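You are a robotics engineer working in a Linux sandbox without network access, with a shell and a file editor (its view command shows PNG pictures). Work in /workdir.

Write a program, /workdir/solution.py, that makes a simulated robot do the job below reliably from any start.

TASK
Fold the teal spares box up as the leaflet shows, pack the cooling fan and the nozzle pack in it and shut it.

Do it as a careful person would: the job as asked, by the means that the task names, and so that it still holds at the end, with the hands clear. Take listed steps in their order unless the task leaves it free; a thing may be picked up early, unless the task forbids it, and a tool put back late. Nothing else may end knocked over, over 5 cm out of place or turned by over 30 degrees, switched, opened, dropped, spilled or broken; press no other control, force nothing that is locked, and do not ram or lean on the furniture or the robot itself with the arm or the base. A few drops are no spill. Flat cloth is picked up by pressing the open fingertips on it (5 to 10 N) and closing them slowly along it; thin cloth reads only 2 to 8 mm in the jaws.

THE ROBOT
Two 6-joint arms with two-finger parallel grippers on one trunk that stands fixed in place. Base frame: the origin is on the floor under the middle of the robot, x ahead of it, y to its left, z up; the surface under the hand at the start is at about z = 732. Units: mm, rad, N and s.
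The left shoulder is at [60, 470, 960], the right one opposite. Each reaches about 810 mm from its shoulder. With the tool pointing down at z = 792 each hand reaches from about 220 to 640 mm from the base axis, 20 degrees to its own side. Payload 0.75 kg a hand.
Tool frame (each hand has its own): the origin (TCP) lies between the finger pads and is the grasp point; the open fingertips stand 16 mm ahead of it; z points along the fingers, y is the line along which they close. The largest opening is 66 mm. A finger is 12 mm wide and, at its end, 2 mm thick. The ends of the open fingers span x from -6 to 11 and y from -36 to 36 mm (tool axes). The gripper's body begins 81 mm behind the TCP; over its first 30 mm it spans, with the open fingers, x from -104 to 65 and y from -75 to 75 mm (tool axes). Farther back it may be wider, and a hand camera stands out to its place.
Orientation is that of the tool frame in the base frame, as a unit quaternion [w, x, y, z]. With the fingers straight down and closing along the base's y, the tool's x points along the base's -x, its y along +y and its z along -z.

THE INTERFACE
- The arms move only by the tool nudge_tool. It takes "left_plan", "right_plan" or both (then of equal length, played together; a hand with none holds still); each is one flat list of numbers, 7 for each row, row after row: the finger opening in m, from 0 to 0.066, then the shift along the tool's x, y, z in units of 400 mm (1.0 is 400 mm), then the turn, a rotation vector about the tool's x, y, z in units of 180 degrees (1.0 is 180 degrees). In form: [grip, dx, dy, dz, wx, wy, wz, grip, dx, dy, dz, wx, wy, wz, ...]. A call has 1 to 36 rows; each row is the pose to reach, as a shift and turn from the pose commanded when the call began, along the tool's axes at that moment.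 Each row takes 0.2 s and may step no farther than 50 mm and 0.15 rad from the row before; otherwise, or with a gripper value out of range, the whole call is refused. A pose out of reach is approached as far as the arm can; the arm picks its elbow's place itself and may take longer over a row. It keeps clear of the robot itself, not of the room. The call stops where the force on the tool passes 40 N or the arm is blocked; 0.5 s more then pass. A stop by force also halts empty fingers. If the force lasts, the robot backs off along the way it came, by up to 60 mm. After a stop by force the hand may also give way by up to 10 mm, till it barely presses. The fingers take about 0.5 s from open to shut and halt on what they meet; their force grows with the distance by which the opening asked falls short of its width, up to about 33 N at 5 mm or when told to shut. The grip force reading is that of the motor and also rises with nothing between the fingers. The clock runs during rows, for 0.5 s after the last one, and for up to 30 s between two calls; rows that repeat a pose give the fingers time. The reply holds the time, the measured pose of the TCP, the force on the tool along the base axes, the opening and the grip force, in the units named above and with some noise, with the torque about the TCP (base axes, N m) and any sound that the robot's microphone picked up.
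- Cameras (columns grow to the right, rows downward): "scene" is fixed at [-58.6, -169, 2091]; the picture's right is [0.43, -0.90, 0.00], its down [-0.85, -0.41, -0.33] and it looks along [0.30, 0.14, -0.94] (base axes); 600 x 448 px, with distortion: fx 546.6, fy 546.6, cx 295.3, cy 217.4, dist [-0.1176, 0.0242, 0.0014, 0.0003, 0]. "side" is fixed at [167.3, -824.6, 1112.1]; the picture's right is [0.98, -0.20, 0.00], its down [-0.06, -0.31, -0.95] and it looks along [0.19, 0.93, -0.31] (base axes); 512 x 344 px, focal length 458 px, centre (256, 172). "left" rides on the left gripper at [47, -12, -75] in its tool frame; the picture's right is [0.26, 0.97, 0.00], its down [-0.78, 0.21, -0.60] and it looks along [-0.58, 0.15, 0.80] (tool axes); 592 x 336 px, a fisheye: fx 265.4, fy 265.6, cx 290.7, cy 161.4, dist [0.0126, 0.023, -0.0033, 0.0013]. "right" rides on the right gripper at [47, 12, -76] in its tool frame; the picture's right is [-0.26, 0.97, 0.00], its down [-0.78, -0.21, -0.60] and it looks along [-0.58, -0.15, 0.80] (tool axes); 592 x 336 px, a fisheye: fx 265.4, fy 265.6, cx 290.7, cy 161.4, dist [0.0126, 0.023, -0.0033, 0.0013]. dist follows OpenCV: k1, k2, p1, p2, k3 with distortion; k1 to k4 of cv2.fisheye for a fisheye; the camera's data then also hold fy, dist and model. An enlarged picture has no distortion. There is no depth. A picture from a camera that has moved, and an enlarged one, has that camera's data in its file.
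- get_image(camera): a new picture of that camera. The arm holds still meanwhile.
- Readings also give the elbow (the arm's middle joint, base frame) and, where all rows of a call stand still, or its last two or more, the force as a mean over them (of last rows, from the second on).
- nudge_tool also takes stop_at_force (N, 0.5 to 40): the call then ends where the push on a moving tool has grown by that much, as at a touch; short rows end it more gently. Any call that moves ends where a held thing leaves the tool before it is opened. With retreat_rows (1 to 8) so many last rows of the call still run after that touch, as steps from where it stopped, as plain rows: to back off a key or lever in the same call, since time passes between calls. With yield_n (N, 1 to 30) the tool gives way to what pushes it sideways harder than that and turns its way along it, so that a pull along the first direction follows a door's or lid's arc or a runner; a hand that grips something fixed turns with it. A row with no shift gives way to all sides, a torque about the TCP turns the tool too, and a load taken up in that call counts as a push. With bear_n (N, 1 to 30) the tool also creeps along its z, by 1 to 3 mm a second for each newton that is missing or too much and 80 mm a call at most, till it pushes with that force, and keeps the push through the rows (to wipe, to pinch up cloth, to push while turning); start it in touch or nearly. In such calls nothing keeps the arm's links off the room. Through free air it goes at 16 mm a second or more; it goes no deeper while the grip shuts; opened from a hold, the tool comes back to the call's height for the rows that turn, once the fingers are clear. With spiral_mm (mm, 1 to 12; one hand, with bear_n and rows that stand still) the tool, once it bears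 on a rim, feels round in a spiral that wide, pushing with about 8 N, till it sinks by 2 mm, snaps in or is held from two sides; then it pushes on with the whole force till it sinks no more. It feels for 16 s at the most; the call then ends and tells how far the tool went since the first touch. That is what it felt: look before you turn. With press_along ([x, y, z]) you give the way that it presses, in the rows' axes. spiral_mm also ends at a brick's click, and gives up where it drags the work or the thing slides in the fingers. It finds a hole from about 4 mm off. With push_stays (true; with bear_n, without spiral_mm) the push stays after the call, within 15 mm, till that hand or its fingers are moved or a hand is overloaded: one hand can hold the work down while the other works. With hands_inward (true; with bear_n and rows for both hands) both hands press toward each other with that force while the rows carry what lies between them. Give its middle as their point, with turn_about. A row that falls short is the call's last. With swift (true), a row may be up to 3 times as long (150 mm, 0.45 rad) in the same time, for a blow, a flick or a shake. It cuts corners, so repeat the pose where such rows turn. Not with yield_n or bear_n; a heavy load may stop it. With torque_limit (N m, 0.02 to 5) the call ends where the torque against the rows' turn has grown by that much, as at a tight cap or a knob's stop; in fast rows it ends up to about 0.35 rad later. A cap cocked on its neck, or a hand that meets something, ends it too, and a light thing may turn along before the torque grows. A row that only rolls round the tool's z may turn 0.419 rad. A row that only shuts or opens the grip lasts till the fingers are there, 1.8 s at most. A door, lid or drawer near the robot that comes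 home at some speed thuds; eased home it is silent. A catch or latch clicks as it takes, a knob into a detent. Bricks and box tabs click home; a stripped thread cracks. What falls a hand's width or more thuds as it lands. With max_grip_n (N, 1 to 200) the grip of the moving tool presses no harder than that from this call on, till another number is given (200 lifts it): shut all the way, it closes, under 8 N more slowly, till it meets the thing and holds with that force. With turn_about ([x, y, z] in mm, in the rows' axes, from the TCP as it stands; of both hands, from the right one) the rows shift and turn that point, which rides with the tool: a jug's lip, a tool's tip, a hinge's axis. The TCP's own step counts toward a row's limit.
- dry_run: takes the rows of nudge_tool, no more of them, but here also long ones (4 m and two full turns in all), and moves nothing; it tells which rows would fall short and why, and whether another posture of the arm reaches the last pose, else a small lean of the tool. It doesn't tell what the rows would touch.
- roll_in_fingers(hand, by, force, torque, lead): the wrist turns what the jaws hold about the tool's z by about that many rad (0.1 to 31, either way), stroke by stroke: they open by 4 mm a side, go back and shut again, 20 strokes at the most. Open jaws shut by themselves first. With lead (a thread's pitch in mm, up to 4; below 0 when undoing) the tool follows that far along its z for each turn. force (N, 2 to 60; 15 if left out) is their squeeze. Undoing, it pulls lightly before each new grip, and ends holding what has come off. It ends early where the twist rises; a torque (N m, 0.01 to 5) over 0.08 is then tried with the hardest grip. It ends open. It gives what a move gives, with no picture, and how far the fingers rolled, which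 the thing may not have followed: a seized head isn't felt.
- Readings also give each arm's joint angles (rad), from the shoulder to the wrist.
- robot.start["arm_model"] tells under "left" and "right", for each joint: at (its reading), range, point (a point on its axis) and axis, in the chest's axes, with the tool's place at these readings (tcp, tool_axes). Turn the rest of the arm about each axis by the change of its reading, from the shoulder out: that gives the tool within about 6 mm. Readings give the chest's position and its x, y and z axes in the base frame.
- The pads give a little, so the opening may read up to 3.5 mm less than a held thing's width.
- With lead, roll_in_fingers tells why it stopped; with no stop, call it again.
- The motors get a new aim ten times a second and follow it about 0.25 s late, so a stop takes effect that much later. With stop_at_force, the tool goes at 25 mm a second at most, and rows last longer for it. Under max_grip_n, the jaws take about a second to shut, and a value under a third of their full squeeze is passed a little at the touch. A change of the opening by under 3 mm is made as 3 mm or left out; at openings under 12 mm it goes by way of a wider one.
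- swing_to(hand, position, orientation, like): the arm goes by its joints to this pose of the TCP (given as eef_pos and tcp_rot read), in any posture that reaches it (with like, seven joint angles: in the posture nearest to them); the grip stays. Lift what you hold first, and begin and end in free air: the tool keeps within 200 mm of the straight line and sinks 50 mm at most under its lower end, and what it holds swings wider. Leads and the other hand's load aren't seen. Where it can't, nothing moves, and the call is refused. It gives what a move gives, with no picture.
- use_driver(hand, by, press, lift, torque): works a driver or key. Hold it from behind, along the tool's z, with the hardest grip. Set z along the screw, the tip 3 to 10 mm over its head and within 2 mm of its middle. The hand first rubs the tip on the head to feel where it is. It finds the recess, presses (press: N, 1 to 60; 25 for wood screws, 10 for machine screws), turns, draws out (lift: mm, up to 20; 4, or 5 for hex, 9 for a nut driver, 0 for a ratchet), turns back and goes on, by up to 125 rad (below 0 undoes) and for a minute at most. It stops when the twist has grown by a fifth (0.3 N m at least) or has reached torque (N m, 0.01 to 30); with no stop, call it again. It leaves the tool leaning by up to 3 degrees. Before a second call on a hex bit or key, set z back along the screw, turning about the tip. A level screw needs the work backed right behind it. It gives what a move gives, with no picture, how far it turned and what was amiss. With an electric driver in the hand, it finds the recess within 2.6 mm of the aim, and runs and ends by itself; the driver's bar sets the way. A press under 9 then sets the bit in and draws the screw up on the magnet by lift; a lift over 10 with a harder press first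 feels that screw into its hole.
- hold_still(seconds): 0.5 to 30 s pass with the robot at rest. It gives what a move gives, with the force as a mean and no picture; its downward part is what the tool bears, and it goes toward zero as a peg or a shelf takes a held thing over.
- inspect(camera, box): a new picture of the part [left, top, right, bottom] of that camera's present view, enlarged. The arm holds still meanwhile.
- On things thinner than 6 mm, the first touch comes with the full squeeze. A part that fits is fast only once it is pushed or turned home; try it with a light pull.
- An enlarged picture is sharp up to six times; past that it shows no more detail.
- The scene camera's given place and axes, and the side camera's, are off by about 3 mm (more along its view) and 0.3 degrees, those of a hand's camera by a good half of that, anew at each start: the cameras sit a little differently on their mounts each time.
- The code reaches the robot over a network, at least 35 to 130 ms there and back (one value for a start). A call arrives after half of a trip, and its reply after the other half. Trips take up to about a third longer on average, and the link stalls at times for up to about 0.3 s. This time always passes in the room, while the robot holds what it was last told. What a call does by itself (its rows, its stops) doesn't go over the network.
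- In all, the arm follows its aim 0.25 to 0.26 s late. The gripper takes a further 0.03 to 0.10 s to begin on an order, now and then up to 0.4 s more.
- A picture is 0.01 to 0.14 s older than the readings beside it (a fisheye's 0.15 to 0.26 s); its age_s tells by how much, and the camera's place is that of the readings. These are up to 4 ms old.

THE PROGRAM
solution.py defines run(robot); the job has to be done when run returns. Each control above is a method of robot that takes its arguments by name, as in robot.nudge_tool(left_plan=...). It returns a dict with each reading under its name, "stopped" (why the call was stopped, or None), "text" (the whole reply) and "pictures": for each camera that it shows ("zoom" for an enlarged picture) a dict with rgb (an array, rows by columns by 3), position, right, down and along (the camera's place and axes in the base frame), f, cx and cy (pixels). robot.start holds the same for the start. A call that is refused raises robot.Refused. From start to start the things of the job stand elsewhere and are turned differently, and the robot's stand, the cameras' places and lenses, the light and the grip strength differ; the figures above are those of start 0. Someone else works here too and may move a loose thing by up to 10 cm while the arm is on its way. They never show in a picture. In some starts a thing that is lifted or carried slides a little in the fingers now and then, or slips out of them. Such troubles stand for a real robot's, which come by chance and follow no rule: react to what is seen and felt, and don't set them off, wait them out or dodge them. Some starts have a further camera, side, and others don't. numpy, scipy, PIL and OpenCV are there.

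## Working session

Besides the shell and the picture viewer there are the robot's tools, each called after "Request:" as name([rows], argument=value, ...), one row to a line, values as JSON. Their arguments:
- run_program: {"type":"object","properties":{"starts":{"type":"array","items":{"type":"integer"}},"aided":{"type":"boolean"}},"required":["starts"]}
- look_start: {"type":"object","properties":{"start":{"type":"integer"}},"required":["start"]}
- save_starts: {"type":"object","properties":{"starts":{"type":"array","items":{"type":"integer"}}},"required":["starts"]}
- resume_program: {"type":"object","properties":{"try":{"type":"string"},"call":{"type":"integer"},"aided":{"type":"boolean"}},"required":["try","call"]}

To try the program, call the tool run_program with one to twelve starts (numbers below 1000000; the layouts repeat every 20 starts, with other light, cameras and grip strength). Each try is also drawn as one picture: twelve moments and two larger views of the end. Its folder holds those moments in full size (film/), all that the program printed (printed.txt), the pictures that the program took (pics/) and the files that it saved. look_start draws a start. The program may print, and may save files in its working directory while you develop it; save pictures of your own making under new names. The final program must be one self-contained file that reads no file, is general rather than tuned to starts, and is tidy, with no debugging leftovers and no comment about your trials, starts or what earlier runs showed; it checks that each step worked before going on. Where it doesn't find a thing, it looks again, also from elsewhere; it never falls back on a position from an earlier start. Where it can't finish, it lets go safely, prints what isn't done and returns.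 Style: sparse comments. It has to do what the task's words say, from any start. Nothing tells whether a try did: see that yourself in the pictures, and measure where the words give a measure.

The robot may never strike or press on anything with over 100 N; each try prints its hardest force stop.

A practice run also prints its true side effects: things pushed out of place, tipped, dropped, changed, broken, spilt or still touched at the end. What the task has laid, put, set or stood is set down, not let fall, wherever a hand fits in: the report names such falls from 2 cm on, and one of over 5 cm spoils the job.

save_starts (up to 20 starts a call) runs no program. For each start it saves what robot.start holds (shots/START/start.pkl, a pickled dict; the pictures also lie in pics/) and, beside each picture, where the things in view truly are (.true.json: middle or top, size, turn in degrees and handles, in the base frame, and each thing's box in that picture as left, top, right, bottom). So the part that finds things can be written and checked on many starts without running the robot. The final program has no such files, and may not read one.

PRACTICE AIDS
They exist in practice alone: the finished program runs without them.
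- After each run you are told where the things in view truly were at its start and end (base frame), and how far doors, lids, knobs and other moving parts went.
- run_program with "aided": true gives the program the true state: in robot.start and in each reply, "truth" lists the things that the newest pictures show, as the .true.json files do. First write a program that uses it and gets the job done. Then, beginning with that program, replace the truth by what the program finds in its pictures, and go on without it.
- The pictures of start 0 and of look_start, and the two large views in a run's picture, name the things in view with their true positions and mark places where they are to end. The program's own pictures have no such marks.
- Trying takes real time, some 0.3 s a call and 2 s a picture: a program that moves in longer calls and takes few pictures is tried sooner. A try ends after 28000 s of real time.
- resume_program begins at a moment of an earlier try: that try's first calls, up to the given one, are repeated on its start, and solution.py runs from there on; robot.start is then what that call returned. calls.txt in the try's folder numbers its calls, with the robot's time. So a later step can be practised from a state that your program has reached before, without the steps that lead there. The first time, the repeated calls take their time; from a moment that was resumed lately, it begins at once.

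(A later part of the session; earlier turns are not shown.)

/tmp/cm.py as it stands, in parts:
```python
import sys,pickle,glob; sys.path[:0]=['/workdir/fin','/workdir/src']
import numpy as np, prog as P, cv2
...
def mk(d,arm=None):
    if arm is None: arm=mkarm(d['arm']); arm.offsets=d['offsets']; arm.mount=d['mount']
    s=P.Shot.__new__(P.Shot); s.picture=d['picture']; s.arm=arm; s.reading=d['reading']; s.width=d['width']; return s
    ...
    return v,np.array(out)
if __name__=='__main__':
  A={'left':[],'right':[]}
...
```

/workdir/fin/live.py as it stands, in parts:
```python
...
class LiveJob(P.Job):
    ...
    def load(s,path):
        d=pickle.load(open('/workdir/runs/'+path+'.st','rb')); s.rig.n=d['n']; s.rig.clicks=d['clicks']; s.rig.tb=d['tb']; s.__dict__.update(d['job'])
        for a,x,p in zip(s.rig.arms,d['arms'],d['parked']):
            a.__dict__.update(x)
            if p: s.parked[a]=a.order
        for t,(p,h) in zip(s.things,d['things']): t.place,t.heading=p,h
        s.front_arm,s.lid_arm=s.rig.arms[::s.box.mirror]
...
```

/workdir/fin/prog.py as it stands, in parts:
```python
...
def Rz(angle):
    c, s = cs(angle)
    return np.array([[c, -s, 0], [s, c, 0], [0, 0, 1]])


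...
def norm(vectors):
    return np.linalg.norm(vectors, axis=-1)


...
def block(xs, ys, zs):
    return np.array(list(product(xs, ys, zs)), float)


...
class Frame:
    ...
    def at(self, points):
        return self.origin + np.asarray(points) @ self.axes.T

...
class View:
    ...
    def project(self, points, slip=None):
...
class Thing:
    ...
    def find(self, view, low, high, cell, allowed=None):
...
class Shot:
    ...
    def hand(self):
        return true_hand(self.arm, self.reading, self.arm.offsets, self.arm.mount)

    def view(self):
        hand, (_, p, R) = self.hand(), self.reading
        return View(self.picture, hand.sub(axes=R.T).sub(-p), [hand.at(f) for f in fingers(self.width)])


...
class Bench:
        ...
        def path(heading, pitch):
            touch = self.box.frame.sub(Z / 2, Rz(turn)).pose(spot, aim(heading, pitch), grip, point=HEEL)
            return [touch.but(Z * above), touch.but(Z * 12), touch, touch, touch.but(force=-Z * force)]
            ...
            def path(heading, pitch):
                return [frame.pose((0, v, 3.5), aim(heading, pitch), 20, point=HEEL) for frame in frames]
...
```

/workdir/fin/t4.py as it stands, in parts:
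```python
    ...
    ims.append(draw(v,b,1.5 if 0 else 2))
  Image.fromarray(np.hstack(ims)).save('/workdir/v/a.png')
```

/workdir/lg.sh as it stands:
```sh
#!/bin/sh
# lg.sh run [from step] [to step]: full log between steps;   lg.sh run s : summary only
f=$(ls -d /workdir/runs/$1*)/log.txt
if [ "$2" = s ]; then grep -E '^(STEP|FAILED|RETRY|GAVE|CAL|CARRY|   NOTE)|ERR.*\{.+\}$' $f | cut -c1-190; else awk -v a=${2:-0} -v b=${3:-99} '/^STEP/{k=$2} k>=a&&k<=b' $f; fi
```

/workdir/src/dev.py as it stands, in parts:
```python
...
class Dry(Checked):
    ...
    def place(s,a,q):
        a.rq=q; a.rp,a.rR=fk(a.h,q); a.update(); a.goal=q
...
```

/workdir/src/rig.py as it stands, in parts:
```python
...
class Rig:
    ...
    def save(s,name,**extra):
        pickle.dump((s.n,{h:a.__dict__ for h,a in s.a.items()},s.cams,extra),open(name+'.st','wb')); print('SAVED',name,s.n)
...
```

```bash
cd /workdir; for s in 0 2 10 14; do echo "== $s"; ./lg.sh 053_start$s s | cut -c1-150 | grep -v '^CAL' | awk '/^STEP/{printf "%s(%s) ", $2, $(NF-2); next} {print ""; printf "%s", $0; print ""}' | grep -v '^$'; done
```

```text
== 0
0(36) 
CARRY cooling fan [595. 403. 732.] 0 ([591.0, 404.0, 742.0], -98.0) to [620.  387.5 732. ]
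1(51) 2(53) 
LOOK 95 carry_out:1422/fold_side:984 [410.4  19.  160.9] sup 0.81 moved 6.0 cpu 0.2 {} ERR [1.7 1.7 0.3] {'fs': -8}
3(105) 
LOOK 115 carry_out:1422/fold_side:984 [411.1  16.4 159.7] sup 0.82 moved 4.1 cpu 0.2 {} ERR [1.7 1.6 0.2] {'ns': -5}
4(125) 5(150) 6(165) 7(180) 8(195) 
LOOK 217 carry_out:1427 [416.7  20.4 165.3] sup 0.88 moved 6.6 cpu 1.6 {'fw': 45} ERR [2.  1.9 0.2] {'fw': -5, 'wt': 10}
9(217) 
LOOK 219 hold_far_side:1025/confirm:855 [416.8  20.1 165.2] sup 0.90 moved 0.5 cpu 0.3 {} ERR [2.1 1.6 0.2] {'fw': -5, 'wt': 10}
LOOK 223 carry_out:1422/lock_front:1097 [405.9  -7.9 171.3] sup 0.66 moved 4.3 cpu 0.3 {} ERR [2.1 1.7 0. ] {'fw': -5, 'wt': 10}
LOOK 234 lock_front:1121/press_tabs_home:1068 [405.5 -10.4 171.4] sup 0.91 moved 2.7 cpu 0.2 {} ERR [1.8 1.9 0.3] {'wt': 7, 'iw': -7}
   NOTE 240 lock_front:1121/press_tabs_home:1077 ['heard: click, click']
LOOK 248 carry_out:1427 [407.7  -9.7 170.5] sup 0.95 moved 3.9 cpu 1.3 {'fw': 89} ERR [1.9 1.9 0.2] {'wt': 9, 'iw': -8}
10(248) 
LOOK 250 bring:922/haul:908 [407.5  -9.7 170.6] sup 0.92 moved 0.2 cpu 0.2 {} ERR [1.7 1.9 0.2] {'wt': 9, 'iw': -8}
LOOK 257 seat_front:1129/bring:924 [410.3  -6.5 183.2] sup 0.88 moved 71.1 cpu 0.4 {} ERR [2.2 2.  0.1] {'fw': -4, 'wt': 9, 'iw': -8}
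LOOK 259 press:865/confirm:855 [410.   -6.4 183.3] sup 0.93 moved 0.5 cpu 0.2 {} ERR [1.8 2.  0.3] {'wt': 9, 'iw': -8}
LOOK 261 seat_front:1133/press:867 [410.1  -6.4 183.3] sup 0.92 moved 0.1 cpu 0.2 {} ERR [1.9 2.  0.2] {'wt': 3}
11(265) 12(281) 13(302) 
LOOK 323 carry_out:1427 [406.7  -1.4 183.2] sup 0.94 moved 5.9 cpu 1.3 {'fw': 93} ERR [1.3 1.7 0.5] {'wt': 3}
14(323) 
LOOK 325 press:865/confirm:855 [407.1  -1.4 183.2] sup 0.93 moved 0.5 cpu 0.2 {} ERR [1.7 1.7 0.4] {'wt': 3}
LOOK 327 hold_floor:1180/press:867 [406.9  -1.3 183.2] sup 0.92 moved 0.2 cpu 0.2 {} ERR [1.5 1.8 0.5] {'wt': 3}
LOOK 338 carry_out:1427 [406.1   0.3 183.2] sup 0.95 moved 1.9 cpu 3.8 {'bw': 33, 'flap': 56} ERR [1.5 1.8 0.4] {'wt': 3}
15(338) 
CARRY cooling fan [619. 385. 732.] 0 ([615.0, 389.0, 742.0], -98.0) to [369.   16.7 735. ]
LOOK 352 carry_out:1427 [406.2   0.3 183.2] sup 0.94 moved 0.0 cpu 0.2 {} ERR [1.5 1.8 0.4] {'wt': 3}
16(352) 
CARRY nozzle pack [ 364. -299.  732.] 45 ([360.0, -297.0, 741.0], -132.0) to [427.7  -9.5 735. ]
FAILED the nozzle pack is not in the grip
LOOK 360 carry_out:1427 [406.1   0.3 183.2] sup 0.94 moved 0.0 cpu 0.3 {} ERR [1.5 1.8 0.4] {'wt': 3}
RETRY 16 1
CARRY nozzle pack [ 451. -287.  732.] 54 ([446.0, -286.0, 741.0], -131.0) to [427.7  -9.5 735. ]
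LOOK 374 carry_out:1427 [406.1   0.3 183.1] sup 0.94 moved 0.0 cpu 0.3 {} ERR [1.5 1.7 0.4] {'wt': 3}
17(374) 
LOOK 376 press:865/confirm:855 [406.2   0.4 183.1] sup 0.94 moved 0.1 cpu 0.3 {} ERR [1.5 1.7 0.4] {'wt': 3}
LOOK 378 shut:1238/press:867 [406.6   0.6 183.4] sup 0.93 moved 1.6 cpu 0.2 {} ERR [1.9 1.4 0.7] {'wt': 3}
LOOK 384 carry_out:1422/shut:1273 [406.4   3.7 183.3] sup 0.91 moved 3.3 cpu 0.3 {} ERR [1.7 1.8 0.3] {'wt': 3}
LOOK 391 press:865/confirm:855 [405.1   4.  183.1] sup 0.73 moved 1.5 cpu 0.3 {} ERR [2.1 1.8 0.4] {'wt': 3, 'lid': -5, 'flap': 3}
LOOK 393 shut:1287/press:867 [405.1   4.1 183.1] sup 0.73 moved 0.1 cpu 0.3 {} ERR [2.2 1.9 0.3] {'wt': 3, 'lid': -5, 'flap': 3}
LOOK 399 carry_out:1427 [404.5   5.8 182.8] sup 0.78 moved 2.3 cpu 5.7 {'bw': 89, 'lid': 102} ERR [2.1 1.9 0.3] {'lid': 8, 'flap': 4}
RETRY 17 1
LOOK 401 press:865/confirm:855 [404.6   5.7 182.8] sup 0.78 moved 0.2 cpu 0.3 {} ERR [2.1 1.8 0.2] {'lid': 8, 'flap': 4}
LOOK 403 shut:1238/press:867 [404.8   5.8 182.8] sup 0.77 moved 0.2 cpu 0.2 {} ERR [2.3 1.6 0.3] {'lid': 8, 'flap': 4}
   NOTE 406 carry_out:1422/shut:1270 ['stopped in row 5 (right hand): the force on the tool passed its limit at 46 N (the readings are from after the 
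FAILED stopped in row 5 (right hand): the force on the tool passed its limit at 46 N (the readings are from after the stop); the commanded pose is now
LOOK 413 carry_out:1427 [417.2  15.5 187.6] sup 0.78 moved 25.0 cpu 11.6 {'bw': 89, 'lid': 102} ERR [2.2 1.8 0.4] {'lid': 9}
RETRY 17 2
LOOK 415 press:865/confirm:855 [417.2  15.4 187.5] sup 0.79 moved 0.3 cpu 0.3 {} ERR [2.2 1.7 0.3] {'lid': 8}
LOOK 417 shut:1238/press:867 [417.5  15.5 187.5] sup 0.77 moved 0.4 cpu 0.3 {} ERR [2.4 1.4 0.4] {'lid': 8, 'nbe': 4}
   NOTE 420 carry_out:1422/shut:1270 ['stopped in row 5 (right hand): the force on the tool passed its limit at 44 N (the readings are from after the 
FAILED stopped in row 5 (right hand): the force on the tool passed its limit at 44 N (the readings are from after the stop); the commanded pose is now
LOOK 425 carry_out:1427 [427.2  19.4 190.5] sup 0.78 moved 15.7 cpu 5.7 {'bw': 89, 'lid': 102} ERR [2.  2.  0.3] {'wt': -4, 'iw': 4, 'lid': 10, 'nbe':
RETRY 17 3
GAVE UP strict
== 2
0(36) 
CARRY cooling fan [376. 352. 732.] 0 ([371.0, 354.0, 742.0], -167.0) to [440.  387.5 732. ]
1(51) 2(53) 
LOOK 85 carry_out:1422/fold_side:984 [408.9  22.1 159.3] sup 0.88 moved 6.9 cpu 0.2 {} ERR [ 0.5 -3.4 -0.8] {'fs': -7}
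3(95) 
LOOK 105 carry_out:1422/fold_side:984 [409.3  18.1 158.5] sup 0.86 moved 3.7 cpu 0.2 {} ERR [ 0.7 -3.7 -0.8] {'ns': -8}
4(115) 5(140) 6(155) 7(170) 8(185) 
LOOK 207 carry_out:1427 [411.6  23.2 166.3] sup 0.90 moved 9.0 cpu 1.4 {'fw': 45} ERR [ 0.3 -3.4 -0.7] {'fw': -6, 'wt': 12}
9(207) 
LOOK 209 hold_far_side:1025/confirm:855 [411.8  22.9 166.2] sup 0.88 moved 0.6 cpu 0.3 {} ERR [ 0.5 -3.7 -0.8] {'fw': -6, 'wt': 12}
LOOK 213 carry_out:1422/lock_front:1097 [403.5  -7.9 171.5] sup 0.86 moved 5.1 cpu 0.3 {} ERR [-0.1 -3.3 -0.7] {'fw': -6, 'wt': 12}
   NOTE 217 carry_out:1422/lock_front:1110 ['stopped in row 4 (left hand): the held thing left the tool; the commanded pose is now the measured one']
LOOK 225 lock_front:1121/press_tabs_home:1068 [404.6  -9.8 171.6] sup 0.90 moved 2.5 cpu 0.2 {} ERR [ 0.  -3.2 -0.8] {'wt': 5, 'iw': -5}
   NOTE 231 lock_front:1121/press_tabs_home:1077 ['heard: click, click']
LOOK 239 carry_out:1427 [404.3 -10.3 170.8] sup 0.95 moved 4.2 cpu 1.3 {'fw': 90} ERR [-0.  -3.3 -0.8] {'wt': 11, 'iw': -10}
10(239) 
LOOK 241 bring:922/haul:908 [403.9 -10.1 170.9] sup 0.92 moved 0.6 cpu 0.2 {} ERR [-0.4 -3.2 -0.6] {'wt': 11, 'iw': -10}
LOOK 248 seat_front:1129/bring:924 [409.8  -5.4 183.1] sup 0.83 moved 71.8 cpu 0.4 {} ERR [ 0.3 -3.2 -0.9] {'wt': 11, 'iw': -10}
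LOOK 250 press:865/confirm:855 [409.1  -5.2 183.2] sup 0.88 moved 1.1 cpu 0.2 {} ERR [-0.3 -3.  -0.6] {'wt': 11, 'iw': -10}
LOOK 252 seat_front:1133/press:867 [409.1  -5.2 183.2] sup 0.88 moved 0.1 cpu 0.2 {} ERR [-0.3 -3.  -0.6] {'wt': 3}
11(256) 
LOOK 272 carry_out:1427 [408.8  -3.3 184.2] sup 0.89 moved 4.9 cpu 2.8 {'bw': 43} ERR [-0.4 -4.5 -0.7] {'wt': 3}
12(272) 
LOOK 274 press:865/confirm:855 [409.   -3.  184.1] sup 0.90 moved 0.4 cpu 0.1 {} ERR [-0.2 -4.4 -0.8] {'wt': 3}
LOOK 276 hold_floor:1180/press:867 [408.9  -2.4 184.2] sup 0.88 moved 0.8 cpu 0.2 {} ERR [-0.3 -3.7 -0.7] {'wt': 3}
   NOTE 286 carry_out:1422/fold_wing:1214 ['stopped in row 4 (right hand): the held thing left the tool; the commanded pose is now the measured one']
LOOK 294 carry_out:1427 [413.5  -3.1 186.4] sup 0.90 moved 14.7 cpu 1.3 {'nw': 90} ERR [-0.4 -4.4 -0.7] {'wt': 3}
13(294) 
LOOK 296 press:865/confirm:855 [413.7  -2.8 186.4] sup 0.89 moved 0.4 cpu 0.2 {} ERR [-0.2 -4.1 -0.8] {'wt': 3}
LOOK 298 hold_floor:1180/press:867 [413.3  -2.1 186.4] sup 0.88 moved 0.8 cpu 0.2 {} ERR [-0.3 -3.8 -0.7] {'wt': 3}
   NOTE 308 carry_out:1422/fold_wing:1214 ['stopped in row 4 (right hand): the held thing left the tool; the commanded pose is now the measured one']
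LOOK 316 carry_out:1427 [411.6  -3.1 185.5] sup 0.91 moved 6.2 cpu 1.1 {'fw': 94} ERR [-0.4 -4.5 -0.7] {'wt': 3, 'bw': 3, 'lid': -3}
14(316) 
LOOK 318 press:865/confirm:855 [411.6  -2.5 185.5] sup 0.89 moved 0.6 cpu 0.2 {} ERR [-0.3 -4.  -0.8] {'wt': 3}
LOOK 320 hold_floor:1180/press:867 [411.5  -2.1 185.5] sup 0.89 moved 0.5 cpu 0.2 {} ERR [-0.3 -3.8 -0.7] {'wt': 3}
LOOK 331 carry_out:1427 [410.6  -1.  185.6] sup 0.92 moved 1.7 cpu 3.7 {'bw': 35, 'flap': 58} ERR [-0.4 -4.5 -0.6] {'wt': 3, 'bw': 3, 'lid': -4, 'flap
15(331) 
CARRY cooling fan [445. 391. 732.] 0 ([438.0, 392.0, 742.0], -180.0) to [431.8   9.1 735. ]
FAILED the cooling fan is not in the grip
LOOK 339 carry_out:1427 [410.6  -0.9 185.6] sup 0.92 moved 0.2 cpu 0.3 {} ERR [-0.4 -4.4 -0.6] {'wt': 3, 'bw': 3, 'lid': -4, 'flap': 3}
RETRY 15 1
CARRY cooling fan [448. 385. 732.] 0 ([442.0, 389.0, 742.0], -179.0) to [431.7   9.2 735. ]
LOOK 353 carry_out:1427 [410.6  -0.8 185.6] sup 0.91 moved 0.0 cpu 0.3 {} ERR [-0.4 -4.3 -0.6] {'wt': 3, 'bw': 3, 'lid': -4}
16(353) 
CARRY nozzle pack [ 577. -302.  732.] 153 ([579.0, -296.0, 741.0], 151.0) to [374.3 -19.5 735. ]
FAILED the nozzle pack is not in the grip
LOOK 363 carry_out:1427 [ 433.4 -182.1  232.6] sup 0.90 moved 270.8 cpu 0.9 {} ERR [-2.2 -4.  -0.6] {'wt': 3}
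RETRY 16 1
LOOK 365 bring:922/haul:908 [ 433.3 -182.4  232.6] sup 0.87 moved 0.5 cpu 0.3 {} ERR [-2.3 -4.3 -0.5] {'wt': 3}
LOOK 374 pack:1391/bring:924 [412.   -9.8 183.6] sup 0.86 moved 266.1 cpu 1.0 {} ERR [ 0.1 -4.5 -0.7] {'wt': 3, 'flap': 3}
CARRY nozzle pack [ 598. -323.  732.] 171 ([598.0, -317.0, 741.0], 167.0) to [375.  -27.2 735. ]
LOOK 388 carry_out:1427 [412.1  -9.5 183.6] sup 0.86 moved 0.3 cpu 0.3 {} ERR [ 0.1 -4.3 -0.7] {'wt': 3}
17(388) 
LOOK 390 press:865/confirm:855 [412.1  -9.3 183.7] sup 0.86 moved 0.4 cpu 0.3 {} ERR [ 0.1 -3.9 -0.6] {'wt': 3}
LOOK 392 shut:1238/press:867 [412.1  -9.1 183.7] sup 0.85 moved 0.3 cpu 0.3 {} ERR [ 0.1 -4.  -0.6] {'wt': 3, 'iw': -3}
LOOK 398 carry_out:1422/shut:1273 [411.8  -5.  184. ] sup 0.89 moved 4.6 cpu 0.3 {} ERR [ 0.3 -4.1 -0.6] {'wt': 3, 'flap': 3}
LOOK 405 press:865/confirm:855 [410.8  -3.1 184. ] sup 0.68 moved 2.3 cpu 0.3 {} ERR [ 0.3 -4.4 -0.4] {'wt': 3, 'lid': -5, 'flap': 3, 'fw': 3}
LOOK 407 shut:1287/press:867 [410.8  -2.9 184.1] sup 0.67 moved 0.2 cpu 0.3 {} ERR [ 0.4 -4.2 -0.4] {'wt': 3, 'lid': -6, 'flap': 3, 'fw': 3}
LOOK 413 carry_out:1427 [410.6  -2.3 184. ] sup 0.77 moved 0.7 cpu 5.4 {'bw': 89, 'lid': 104} ERR [ 0.5 -4.3 -0.7] {'wt': 3, 'lid': 9, 'flap': 3, 'nw'
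RETRY 17 1
LOOK 415 press:865/confirm:855 [410.7  -2.4 184. ] sup 0.76 moved 0.2 cpu 0.2 {} ERR [ 0.5 -4.4 -0.8] {'wt': 3, 'lid': 4, 'flap': 3, 'nbe': 3, 'nw': 6
LOOK 417 shut:1238/press:867 [410.6  -2.6 184. ] sup 0.72 moved 0.3 cpu 0.2 {} ERR [ 0.6 -4.7 -0.6] {'wt': 3, 'lid': 4, 'flap': 3, 'nbe': 4, 'nw': 6, 
   NOTE 420 carry_out:1422/shut:1270 ['stopped in row 5 (left hand): the force on the tool passed its limit at 45 N (the readings are from after the s
FAILED stopped in row 5 (left hand): the force on the tool passed its limit at 45 N (the readings are from after the stop); the commanded pose is now 
LOOK 425 carry_out:1427 [421.6  15.5 188.9] sup 0.77 moved 30.8 cpu 5.3 {'bw': 89, 'lid': 96} ERR [ 0.7 -4.3 -0.7] {'iw': 3, 'lid': 3, 'nbe': 6, 'fw':
18(end) 
== 10
0(36) 1(38) 
CARRY nozzle pack [ 433. -305.  732.] 0 ([433.0, -303.0, 741.0], 179.0) to [ 605.  -267.5  732. ]
2(53) 
LOOK 85 carry_out:1422/fold_side:984 [406.6  22.1 161.4] sup 0.91 moved 7.7 cpu 0.2 {} ERR [-0.5 -0.5 -0. ] {'fs': -8}
3(95) 
LOOK 105 carry_out:1422/fold_side:984 [406.2  19.6 160.4] sup 0.90 moved 3.2 cpu 0.2 {} ERR [-0.5 -0.7 -0.1] {'ns': -6}
4(115) 5(140) 6(155) 7(170) 8(185) 
LOOK 207 carry_out:1427 [414.6  27.6 165.5] sup 0.94 moved 5.0 cpu 1.4 {'fw': 46} ERR [-0.8 -0.4  0. ] {'fw': -4, 'wt': 9}
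9(207) 
LOOK 209 hold_far_side:1025/confirm:855 [414.7  27.3 165.5] sup 0.92 moved 0.4 cpu 0.3 {} ERR [-0.6 -0.8  0. ] {'fw': -4, 'wt': 9}
LOOK 213 carry_out:1422/lock_front:1097 [403.7  -8.9 171.9] sup 0.93 moved 2.1 cpu 0.3 {} ERR [-0.8 -0.9 -0. ] {'fw': -4, 'wt': 9}
LOOK 224 lock_front:1121/press_tabs_home:1068 [404.3 -12.2 172.1] sup 0.90 moved 4.0 cpu 0.2 {} ERR [-0.6 -0.6 -0. ] {'wt': 8, 'iw': -8}
   NOTE 230 lock_front:1121/press_tabs_home:1077 ['heard: click, click']
LOOK 238 carry_out:1427 [405.2 -12.5 171.1] sup 0.76 moved 4.2 cpu 1.3 {'fw': 91} ERR [-0.6 -0.3 -0. ] {'wt': 9, 'iw': -8}
10(238) 
LOOK 240 bring:922/haul:908 [405.1 -12.5 171.2] sup 0.93 moved 0.2 cpu 0.2 {} ERR [-0.8 -0.4 -0. ] {'wt': 9, 'iw': -8}
LOOK 247 seat_front:1129/bring:924 [408.5  -5.6 183.2] sup 0.86 moved 69.2 cpu 0.4 {} ERR [-0.6 -0.3 -0.1] {'wt': 9, 'iw': -8, 'nfe': -6}
LOOK 249 press:865/confirm:855 [408.4  -5.6 183.2] sup 0.80 moved 0.1 cpu 0.2 {} ERR [-0.7 -0.3 -0.1] {'wt': 9, 'iw': -8}
11(255) 
LOOK 271 carry_out:1427 [406.4  -5.4 183.9] sup 0.82 moved 2.7 cpu 2.6 {'bw': 41} ERR [-0.8 -0.9 -0.1] {'wt': 4, 'iw': -3}
12(271) 
LOOK 273 press:865/confirm:855 [406.5  -5.1 183.9] sup 0.79 moved 0.3 cpu 0.2 {} ERR [-0.6 -0.8 -0.1] {'wt': 4, 'iw': -3}
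LOOK 275 hold_floor:1180/press:867 [406.6  -5.1 183.8] sup 0.80 moved 0.1 cpu 0.2 {} ERR [-0.7 -0.6 -0.1] {'wt': 4, 'iw': -3}
   NOTE 285 carry_out:1422/fold_wing:1214 ['stopped in row 4 (right hand): the held thing left the tool; the commanded pose is now the measured one']
LOOK 293 carry_out:1427 [410.4  -5.1 186.2] sup 0.81 moved 14.6 cpu 1.1 {'nw': 89} ERR [-0.6 -1.  -0.1] {'wt': 4, 'iw': -3}
13(293) 
LOOK 295 press:865/confirm:855 [410.5  -4.9 186.2] sup 0.85 moved 0.2 cpu 0.2 {} ERR [-0.6 -0.7 -0. ] {'wt': 4, 'iw': -3}
LOOK 297 hold_floor:1180/press:867 [410.3  -4.5 186.2] sup 0.85 moved 0.4 cpu 0.2 {} ERR [-0.8 -0.5  0. ] {'wt': 4, 'iw': -3}
LOOK 314 carry_out:1427 [408.   -4.1 185.2] sup 0.84 moved 6.9 cpu 1.3 {'fw': 94} ERR [-0.8 -1.1 -0.1] {'wt': 4, 'iw': -3, 'lid': -3}
14(314) 
LOOK 316 press:865/confirm:855 [408.2  -3.8 185.2] sup 0.82 moved 0.5 cpu 0.3 {} ERR [-0.6 -0.6 -0.1] {'wt': 4, 'iw': -3}
LOOK 318 hold_floor:1180/press:867 [407.7  -3.  185.2] sup 0.79 moved 1.0 cpu 0.2 {} ERR [-0.8 -0.5 -0. ] {'wt': 4, 'iw': -3}
LOOK 329 carry_out:1427 [406.3  -1.8 185.1] sup 0.78 moved 1.9 cpu 3.5 {'bw': 33, 'flap': 59} ERR [-0.8 -0.8 -0. ] {'wt': 4, 'iw': -3}
15(329) 
CARRY cooling fan [367. 376. 732.] 27 ([367.0, 375.0, 742.0], -71.0) to [427.5   8.2 735. ]
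FAILED the cooling fan is not in the grip
LOOK 337 carry_out:1427 [406.4  -1.7 185.1] sup 0.79 moved 0.1 cpu 0.3 {} ERR [-0.8 -0.7 -0. ] {'wt': 4, 'iw': -3}
RETRY 15 1
CARRY cooling fan [367. 373. 732.] 27 ([367.0, 372.0, 742.0], -72.0) to [427.6   8.2 735. ]
FAILED the cooling fan is not in the grip
LOOK 345 carry_out:1427 [406.3  -1.8 185.1] sup 0.79 moved 0.1 cpu 0.3 {} ERR [-0.8 -0.8 -0. ] {'wt': 4, 'iw': -3}
RETRY 15 2
CARRY cooling fan [367. 370. 732.] 27 ([367.0, 369.0, 742.0], -71.0) to [427.5   8.1 735. ]
FAILED the cooling fan is not in the grip
LOOK 353 carry_out:1427 [406.4  -1.7 185.1] sup 0.79 moved 0.1 cpu 0.3 {} ERR [-0.8 -0.7 -0. ] {'wt': 4, 'iw': -3}
RETRY 15 3
GAVE UP strict
== 14
0(36) 1(38) 2(40) 
LOOK 82 carry_out:1422/fold_side:984 [410.4  21.1 160.7] sup 0.86 moved 7.0 cpu 0.2 {} ERR [2.1 3.8 0.1] {'fs': -8}
3(92) 
LOOK 102 carry_out:1422/fold_side:984 [410.4  17.8 159.2] sup 0.90 moved 3.8 cpu 0.2 {} ERR [2.3 3.9 0. ] {'ns': -7}
4(112) 5(137) 6(152) 7(167) 8(182) 
LOOK 204 carry_out:1427 [416.5  22.4 167.1] sup 0.95 moved 4.4 cpu 1.4 {'fw': 43} ERR [ 2.1  4.1 -0. ] {'fw': -7, 'wt': 12}
9(204) 
LOOK 206 hold_far_side:1025/confirm:855 [416.5  22.1 167.1] sup 0.92 moved 0.5 cpu 0.2 {} ERR [ 2.1  3.9 -0. ] {'fw': -8, 'wt': 12}
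LOOK 210 carry_out:1422/lock_front:1097 [405.1  -9.4 172.3] sup 0.92 moved 1.6 cpu 0.2 {} ERR [2.1 4.  0. ] {'fw': -7, 'wt': 12}
LOOK 221 lock_front:1121/press_tabs_home:1068 [405.1 -11.5 172.1] sup 0.88 moved 2.4 cpu 0.3 {} ERR [1.9 3.9 0.1] {'wt': 8, 'iw': -8}
   NOTE 228 lock_front:1121/press_tabs_home:1077 ['heard: click, click']
LOOK 236 carry_out:1427 [405.3 -10.8 171.4] sup 0.83 moved 3.9 cpu 1.3 {'fw': 90} ERR [1.9 4.2 0.1] {'wt': 10, 'iw': -9}
10(236) 
LOOK 238 bring:922/haul:908 [405.2 -10.9 171.5] sup 0.93 moved 0.2 cpu 0.2 {} ERR [1.8 4.1 0.1] {'wt': 10, 'iw': -9}
LOOK 245 seat_front:1129/bring:924 [410.5  -4.9 183.6] sup 0.92 moved 71.4 cpu 0.4 {} ERR [2.2 4.  0.1] {'wt': 10, 'iw': -9, 'ns': -8, 'nfe': -7}
LOOK 247 press:865/confirm:855 [410.2  -4.9 183.6] sup 0.90 moved 0.4 cpu 0.2 {} ERR [1.9 4.  0.1] {'wt': 10, 'iw': -9}
LOOK 249 seat_front:1133/press:867 [410.1  -4.8 183.6] sup 0.91 moved 0.2 cpu 0.2 {} ERR [1.9 3.9 0.1] {'wt': 6, 'iw': -5}
11(253) 12(269) 
LOOK 290 carry_out:1427 [410.2   4.8 187.1] sup 0.94 moved 15.4 cpu 1.2 {'nw': 89} ERR [1.8 4.  0.2] {'wt': 3}
13(290) 
LOOK 292 press:865/confirm:855 [410.3   5.  187.1] sup 0.90 moved 0.3 cpu 0.2 {} ERR [1.9 4.2 0.2] {'wt': 3}
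LOOK 294 hold_floor:1180/press:867 [410.    5.6 187.2] sup 0.88 moved 0.8 cpu 0.2 {} ERR [2.  4.3 0.1] {'wt': 3}
LOOK 311 carry_out:1427 [408.2   6.7 186.4] sup 0.93 moved 5.4 cpu 1.2 {'fw': 93} ERR [1.8 4.  0.2] {'wt': 3}
14(311) 
LOOK 313 press:865/confirm:855 [408.3   7.  186.4] sup 0.91 moved 0.4 cpu 0.3 {} ERR [1.9 4.3 0.1] {'wt': 3}
LOOK 315 hold_floor:1180/press:867 [407.9   7.6 186.4] sup 0.91 moved 0.8 cpu 0.2 {} ERR [1.8 4.4 0.2] {'wt': 3}
LOOK 326 carry_out:1427 [407.8   8.1 186.5] sup 0.91 moved 0.5 cpu 3.5 {'bw': 33, 'flap': 63} ERR [1.8 3.9 0.2] {'wt': 3, 'lid': -4, 'flap': 7}
15(326) 
CARRY cooling fan [685. 385. 732.] 0 ([682.0, 379.0, 742.0], 87.0) to [428.8  18.5 735. ]
LOOK 340 carry_out:1427 [407.8   8.1 186.4] sup 0.93 moved 0.3 cpu 0.3 {} ERR [1.8 3.9 0.2] {'wt': 3, 'lid': -3}
16(340) 
CARRY nozzle pack [ 535. -338.  732.] 18 ([530.0, -344.0, 741.0], -165.0) to [371.7 -11.  735. ]
LOOK 354 carry_out:1427 [407.8   8.1 186.4] sup 0.93 moved 0.0 cpu 0.3 {} ERR [1.8 3.9 0.2] {'wt': 3, 'lid': -3}
17(354) 
LOOK 356 press:865/confirm:855 [407.8   8.1 186.4] sup 0.94 moved 0.0 cpu 0.3 {} ERR [1.7 3.9 0.1] {'wt': 3, 'lid': -3}
LOOK 358 shut:1238/press:867 [407.8   8.3 186.4] sup 0.92 moved 0.2 cpu 0.3 {} ERR [1.7 4.1 0.2] {'wt': 3, 'lid': -3}
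LOOK 364 carry_out:1422/shut:1273 [408.3  11.  186.6] sup 0.88 moved 3.2 cpu 0.3 {} ERR [2.2 4.4 0.2] {'wt': 3, 'flap': 4}
LOOK 371 press:865/confirm:855 [408.4  13.1 186.6] sup 0.75 moved 2.1 cpu 0.3 {} ERR [2.4 4.  0.1] {'wt': 3, 'lid': -3, 'nbe': -3, 'fbe': -3}
LOOK 373 shut:1287/press:867 [408.3  13.1 186.6] sup 0.75 moved 0.1 cpu 0.3 {} ERR [2.4 4.  0.1] {'wt': 3, 'flap': 3, 'fbe': -3, 'fw': 3}
LOOK 379 carry_out:1427 [407.8  14.7 186.7] sup 0.75 moved 1.8 cpu 5.6 {'bw': 86, 'lid': 92} ERR [2.4 4.2 0.2] {'lid': -3, 'flap': 4, 'nw': 4, 'fw': 3
18(end) 
```

```bash
cd /workdir && ./lg.sh 053_start10 15 15 | cut -c1-170; ./lg.sh 053_start2 15 16 | cut -c1-170
```

```text
STEP 15 pack the cooling fan call 329 real 1226
CARRY cooling fan [367. 376. 732.] 27 ([367.0, 375.0, 742.0], -71.0) to [427.5   8.2 735. ]
   331 carry:1335 [407.2  -1.  185.1]   F* e[2,0,-2] f[2,0,1] w66
   333 carry:1348 [407.2  -1.  185.1]   F* e[2,-1,-1] f[6,-4,9] w66
   334 carry:1349 [407.2  -1.  185.1]   F* e[-2,1,2] f[-1,0,-2] w55
FAILED the cooling fan is not in the grip
   335 clear:738 [407.2  -1.  185.1]   F* e[-1,-1,0] f[0,1,-4] w65
LOOK 337 carry_out:1427 [406.4  -1.7 185.1] sup 0.79 moved 0.1 cpu 0.3 {} ERR [-0.8 -0.7 -0. ] {'wt': 4, 'iw': -3}
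RETRY 15 1
CARRY cooling fan [367. 373. 732.] 27 ([367.0, 372.0, 742.0], -72.0) to [427.6   8.2 735. ]
   339 carry:1335 [407.2  -1.  185.1]   F* e[2,1,-5] f[3,-1,1] w65
   341 carry:1348 [407.2  -1.  185.1]   F* e[2,-1,-2] f[7,-3,12] w65
   342 carry:1349 [407.2  -1.  185.1]   F* e[0,0,0] f[-3,2,0] w55
FAILED the cooling fan is not in the grip
   343 clear:738 [407.2  -1.  185.1]   F* e[1,-1,2] f[0,-1,-2] w65
LOOK 345 carry_out:1427 [406.3  -1.8 185.1] sup 0.79 moved 0.1 cpu 0.3 {} ERR [-0.8 -0.8 -0. ] {'wt': 4, 'iw': -3}
RETRY 15 2
CARRY cooling fan [367. 370. 732.] 27 ([367.0, 369.0, 742.0], -71.0) to [427.5   8.1 735. ]
   347 carry:1335 [407.2  -1.  185.1]   F* e[1,-1,-2] f[4,0,3] w65
   349 carry:1348 [407.2  -1.  185.1]   F* e[1,1,-1] f[2,-2,6] w65
   350 carry:1349 [407.2  -1.  185.1]   F* e[-2,1,1] f[0,0,-4] w55
FAILED the cooling fan is not in the grip
   351 clear:738 [407.2  -1.  185.1]   F* e[-2,0,1] f[0,0,-3] w65
LOOK 353 carry_out:1427 [406.4  -1.7 185.1] sup 0.79 moved 0.1 cpu 0.3 {} ERR [-0.8 -0.7 -0. ] {'wt': 4, 'iw': -3}
RETRY 15 3
GAVE UP strict
STEP 15 pack the cooling fan call 331 real 1191
CARRY cooling fan [445. 391. 732.] 0 ([438.0, 392.0, 742.0], -180.0) to [431.8   9.1 735. ]
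   333 carry:1335 [411.    3.5 186.2]   F* e[1,-1,-4] f[6,1,0] w66
   335 carry:1348 [411.    3.5 186.2]   F* e[2,-2,0] f[-2,0,2] w66
   336 carry:1349 [411.    3.5 186.2]   F* e[2,-1,0] f[2,-1,1] w55
FAILED the cooling fan is not in the grip
   337 clear:738 [411.    3.5 186.2]   F* e[2,0,0] f[0,1,-3] w66
LOOK 339 carry_out:1427 [410.6  -0.9 185.6] sup 0.92 moved 0.2 cpu 0.3 {} ERR [-0.4 -4.4 -0.6] {'wt': 3, 'bw': 3, 'lid': -4, 'flap': 3}
RETRY 15 1
CARRY cooling fan [448. 385. 732.] 0 ([442.0, 389.0, 742.0], -179.0) to [431.7   9.2 735. ]
   341 carry:1335 [411.    3.5 186.2]   F* e[2,-2,-2] f[4,-1,1] w66
   343 carry:1348 [411.    3.5 186.2]   F* e[4,-3,-1] f[0,0,2] w66
   344 carry:1349 [411.    3.5 186.2]   F* e[2,0,-1] f[2,0,2] w39
   345 carry:1351 [411.    3.5 186.2]   F* e[1,-2,2] f[0,0,-3] w39
   346 carry:1353 [411.1   3.5 186.3]   F* e[1,-1,-2] f[2,-2,2] w39
   347 carry:1355 [411.1   3.5 186.3]   F* e[2,-1,-2] f[2,-4,5] w39
   348 carry:1357 [411.1   3.5 186.3]   F* e[0,1,1] f[1,-2,-2] w49
   349 carry:1358 [411.1   3.5 186.3]   F* e[1,-2,-3] f[0,-1,-3] w49
   350 clear:738 [411.1   3.5 186.3]   F* e[0,-1,-1] f[0,-1,-2] w49
LOOK 353 carry_out:1427 [410.6  -0.8 185.6] sup 0.91 moved 0.0 cpu 0.3 {} ERR [-0.4 -4.3 -0.6] {'wt': 3, 'bw': 3, 'lid': -4}
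STEP 16 pack the nozzle pack call 353 real 1246
CARRY nozzle pack [ 577. -302.  732.] 153 ([579.0, -296.0, 741.0], 151.0) to [374.3 -19.5 735. ]
   355 carry:1335 [410.6 -61.6 219. ] 1 bw=26 lid=-2 flap=53 B* e[-2,0,1] f[6,1,0] w66
   357 carry:1348 [ 451.  -113.6  220.6] 16 bw=22 lid=-6 flap=44 B* e[-5,-2,18] f[2,0,18] w66
   358 carry:1349 [ 432.  -178.5  236.8] 16 flap=92 fbe=86 B* e[-7,-4,18] f[3,-1,14] w2
FAILED the nozzle pack is not in the grip
   359 clear:738 [ 435.9 -178.   233.1]  bw=28 lid=-2 flap=56 B* e[-1,1,-3] f[10,2,-2] w18
LOOK 363 carry_out:1427 [ 433.4 -182.1  232.6] sup 0.90 moved 270.8 cpu 0.9 {} ERR [-2.2 -4.  -0.6] {'wt': 3}
RETRY 16 1
   364 haul:907 [ 435.6 -178.1  233.2]   B* e[0,1,-3] f[3,-2,0] w40
LOOK 365 bring:922/haul:908 [ 433.3 -182.4  232.6] sup 0.87 moved 0.5 cpu 0.3 {} ERR [-2.3 -4.3 -0.5] {'wt': 3}
   366 haul:910 [ 435.6 -178.1  233.2]   B* e[2,0,-1] f[-1,0,2] w40
   367 take_card:870 [ 434.7 -178.9  233.3]   B* e[1,0,-1] f[3,-1,2] w2
   368 haul:912 [411.9  -5.3 184.3]  ns=90 B* e[2,3,-2] f[5,1,0] w2
   369 haul:913 [411.9  -5.4 184.4]   B* e[-1,-1,-1] f[0,0,-2] w30
   370 clear:738 [411.9  -5.4 184.4]   B* e[-1,-1,-2] f[1,0,-3] w30
LOOK 374 pack:1391/bring:924 [412.   -9.8 183.6] sup 0.86 moved 266.1 cpu 1.0 {} ERR [ 0.1 -4.5 -0.7] {'wt': 3, 'flap': 3}
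CARRY nozzle pack [ 598. -323.  732.] 171 ([598.0, -317.0, 741.0], 167.0) to [375.  -27.2 735. ]
   376 carry:1335 [411.9  -5.3 184.4]   B* e[2,2,0] f[6,2,0] w66
   378 carry:1348 [412.   -5.3 184.3]   B* e[2,2,0] f[1,0,2] w66
   379 carry:1349 [412.   -5.3 184.3]   B* e[0,0,1] f[6,1,1] w37
   380 carry:1351 [412.   -5.3 184.3]   B* e[0,-1,-2] f[0,0,-2] w37
   381 carry:1353 [411.9  -5.4 184.4]   B* e[1,0,0] f[-1,-1,2] w37
   382 carry:1355 [411.9  -5.4 184.3]   B* e[2,1,-1] f[0,-1,11] w37
   383 carry:1357 [412.   -5.3 184.3]   B* e[1,-1,3] f[0,0,-1] w47
   384 carry:1358 [412.   -5.3 184.3]   B* e[1,0,-3] f[0,0,-3] w47
   385 clear:738 [412.   -5.3 184.3]   B* e[1,-2,0] f[-1,1,-2] w47
LOOK 388 carry_out:1427 [412.1  -9.5 183.6] sup 0.86 moved 0.3 cpu 0.3 {} ERR [ 0.1 -4.3 -0.7] {'wt': 3}
```

```bash
cd /workdir && cat > lg.sh <<'EOF'
#!/bin/sh
# lg.sh run [from step] [to step]: full log between steps;   lg.sh run s : summary only
for d in /workdir/runs/$1*; do f=$d/log.txt
if [ "$2" = s ]; then echo "== $(basename $d)"; grep -E '^(STEP|FAILED|RETRY|GAVE|   NOTE)|ERR.*: -?(1[4-9]|[2-9][0-9]|1[0-9][0-9])[,}]|sup 0\.[0-5]' $f | grep -v 'left the tool' | cut -c1-170 | awk '/^STEP/{printf "%s(%s) ", $2, $(NF-2); s=1; next} {if(s) print ""; s=0; print} END{print ""}'
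else awk -v a=${2:-0} -v b=${3:-99} '/^STEP/{k=$2} k>=a&&k<=b' $f | cut -c1-170; fi; done
EOF
cat > fin/t6.py <<'EOF'
import sys,pickle,glob; sys.path[:0]=['/workdir/fin','/workdir/src','/tmp']
from cm import *
TH={'cooling fan':P.Thing('cooling fan',(40,40,20),P.blackness,.3),'nozzle pack':P.Thing('nozzle pack',(56,38,18),P.yellowness,.1)}
def cases(runs):
    for run in runs:
        for f in sorted(glob.glob(f'/workdir/runs/{run}/h*.pkl')):
            d=pickle.load(open(f,'rb'))
            if 'carry' not in d['where'] : continue
            s=mk(d); T=[t for t in d['truth'] if t['name'] in TH]
            if not T: print(f,'no thing'); continue
            t=min(T,key=lambda t:P.norm(np.array(t['centre'][:2])-s.hand().origin[:2])); yield f,s,t
if __name__=='__main__':
    ims=[]
    for f,s,t in cases(sys.argv[1:]):
        th=TH[t['name']]; v=s.view(); c=np.array(t['centre'],float); ok=th.find(v,c-75,c+75,1.5); per=90 if th.size[0]==40 else 180
        print(f[14:],t['name'],ok,th.place[:2]-c[:2],round((th.heading-t['yaw']+per/2)%per-per/2))
        im=s.picture['rgb'].copy(); cs_=P.Frame(th.place,P.Rz(th.heading)).at(P.block((-th.size[0]/2,th.size[0]/2),(-th.size[1]/2,th.size[1]/2),(th.size[2],)))
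        cv2.polylines(im,[v.project(cs_[[0,1,3,2]]).astype(np.int32)],True,(255,0,0)); ims.append(im[:,96:496])
    ims+=[ims[0]*0]*(-len(ims)%5); Image.fromarray(np.vstack([np.hstack(ims[i:i+5]) for i in range(0,len(ims),5)])).save('/workdir/v/a.png')
EOF
cd fin && python3 t6.py 053_start0 053_start2 053_start10 053_start14
```

```text
053_start0/h040.pkl cooling fan True [ 6.  -1.5] 8
053_start0/h341.pkl cooling fan True [ 6.  -1.5] -1
053_start0/h355.pkl nozzle pack True [1.5 1.5] 2
053_start0/h363.pkl nozzle pack True [1.5 0. ] 0
053_start2/h040.pkl cooling fan True [ 3.  -1.5] 5
053_start2/h334.pkl cooling fan True [  4.5 -10.5] -45
053_start2/h342.pkl cooling fan True [ 3.  -4.5] 17
053_start2/h356.pkl nozzle pack True [ 52.5 -31.5] 88
053_start2/h377.pkl nozzle pack True [-1.5 -6. ] 0
053_start10/h042.pkl nozzle pack True [ 4.5 -3. ] 1
053_start10/h332.pkl cooling fan True [ 1.5 -3. ] 44
053_start10/h340.pkl cooling fan True [ 1.5 -3. ] -45
053_start10/h348.pkl cooling fan True [ 1.5 -3. ] 44
053_start14/h329.pkl cooling fan True [0.  7.5] 3
053_start14/h343.pkl nozzle pack True [9.  4.5] 3
```

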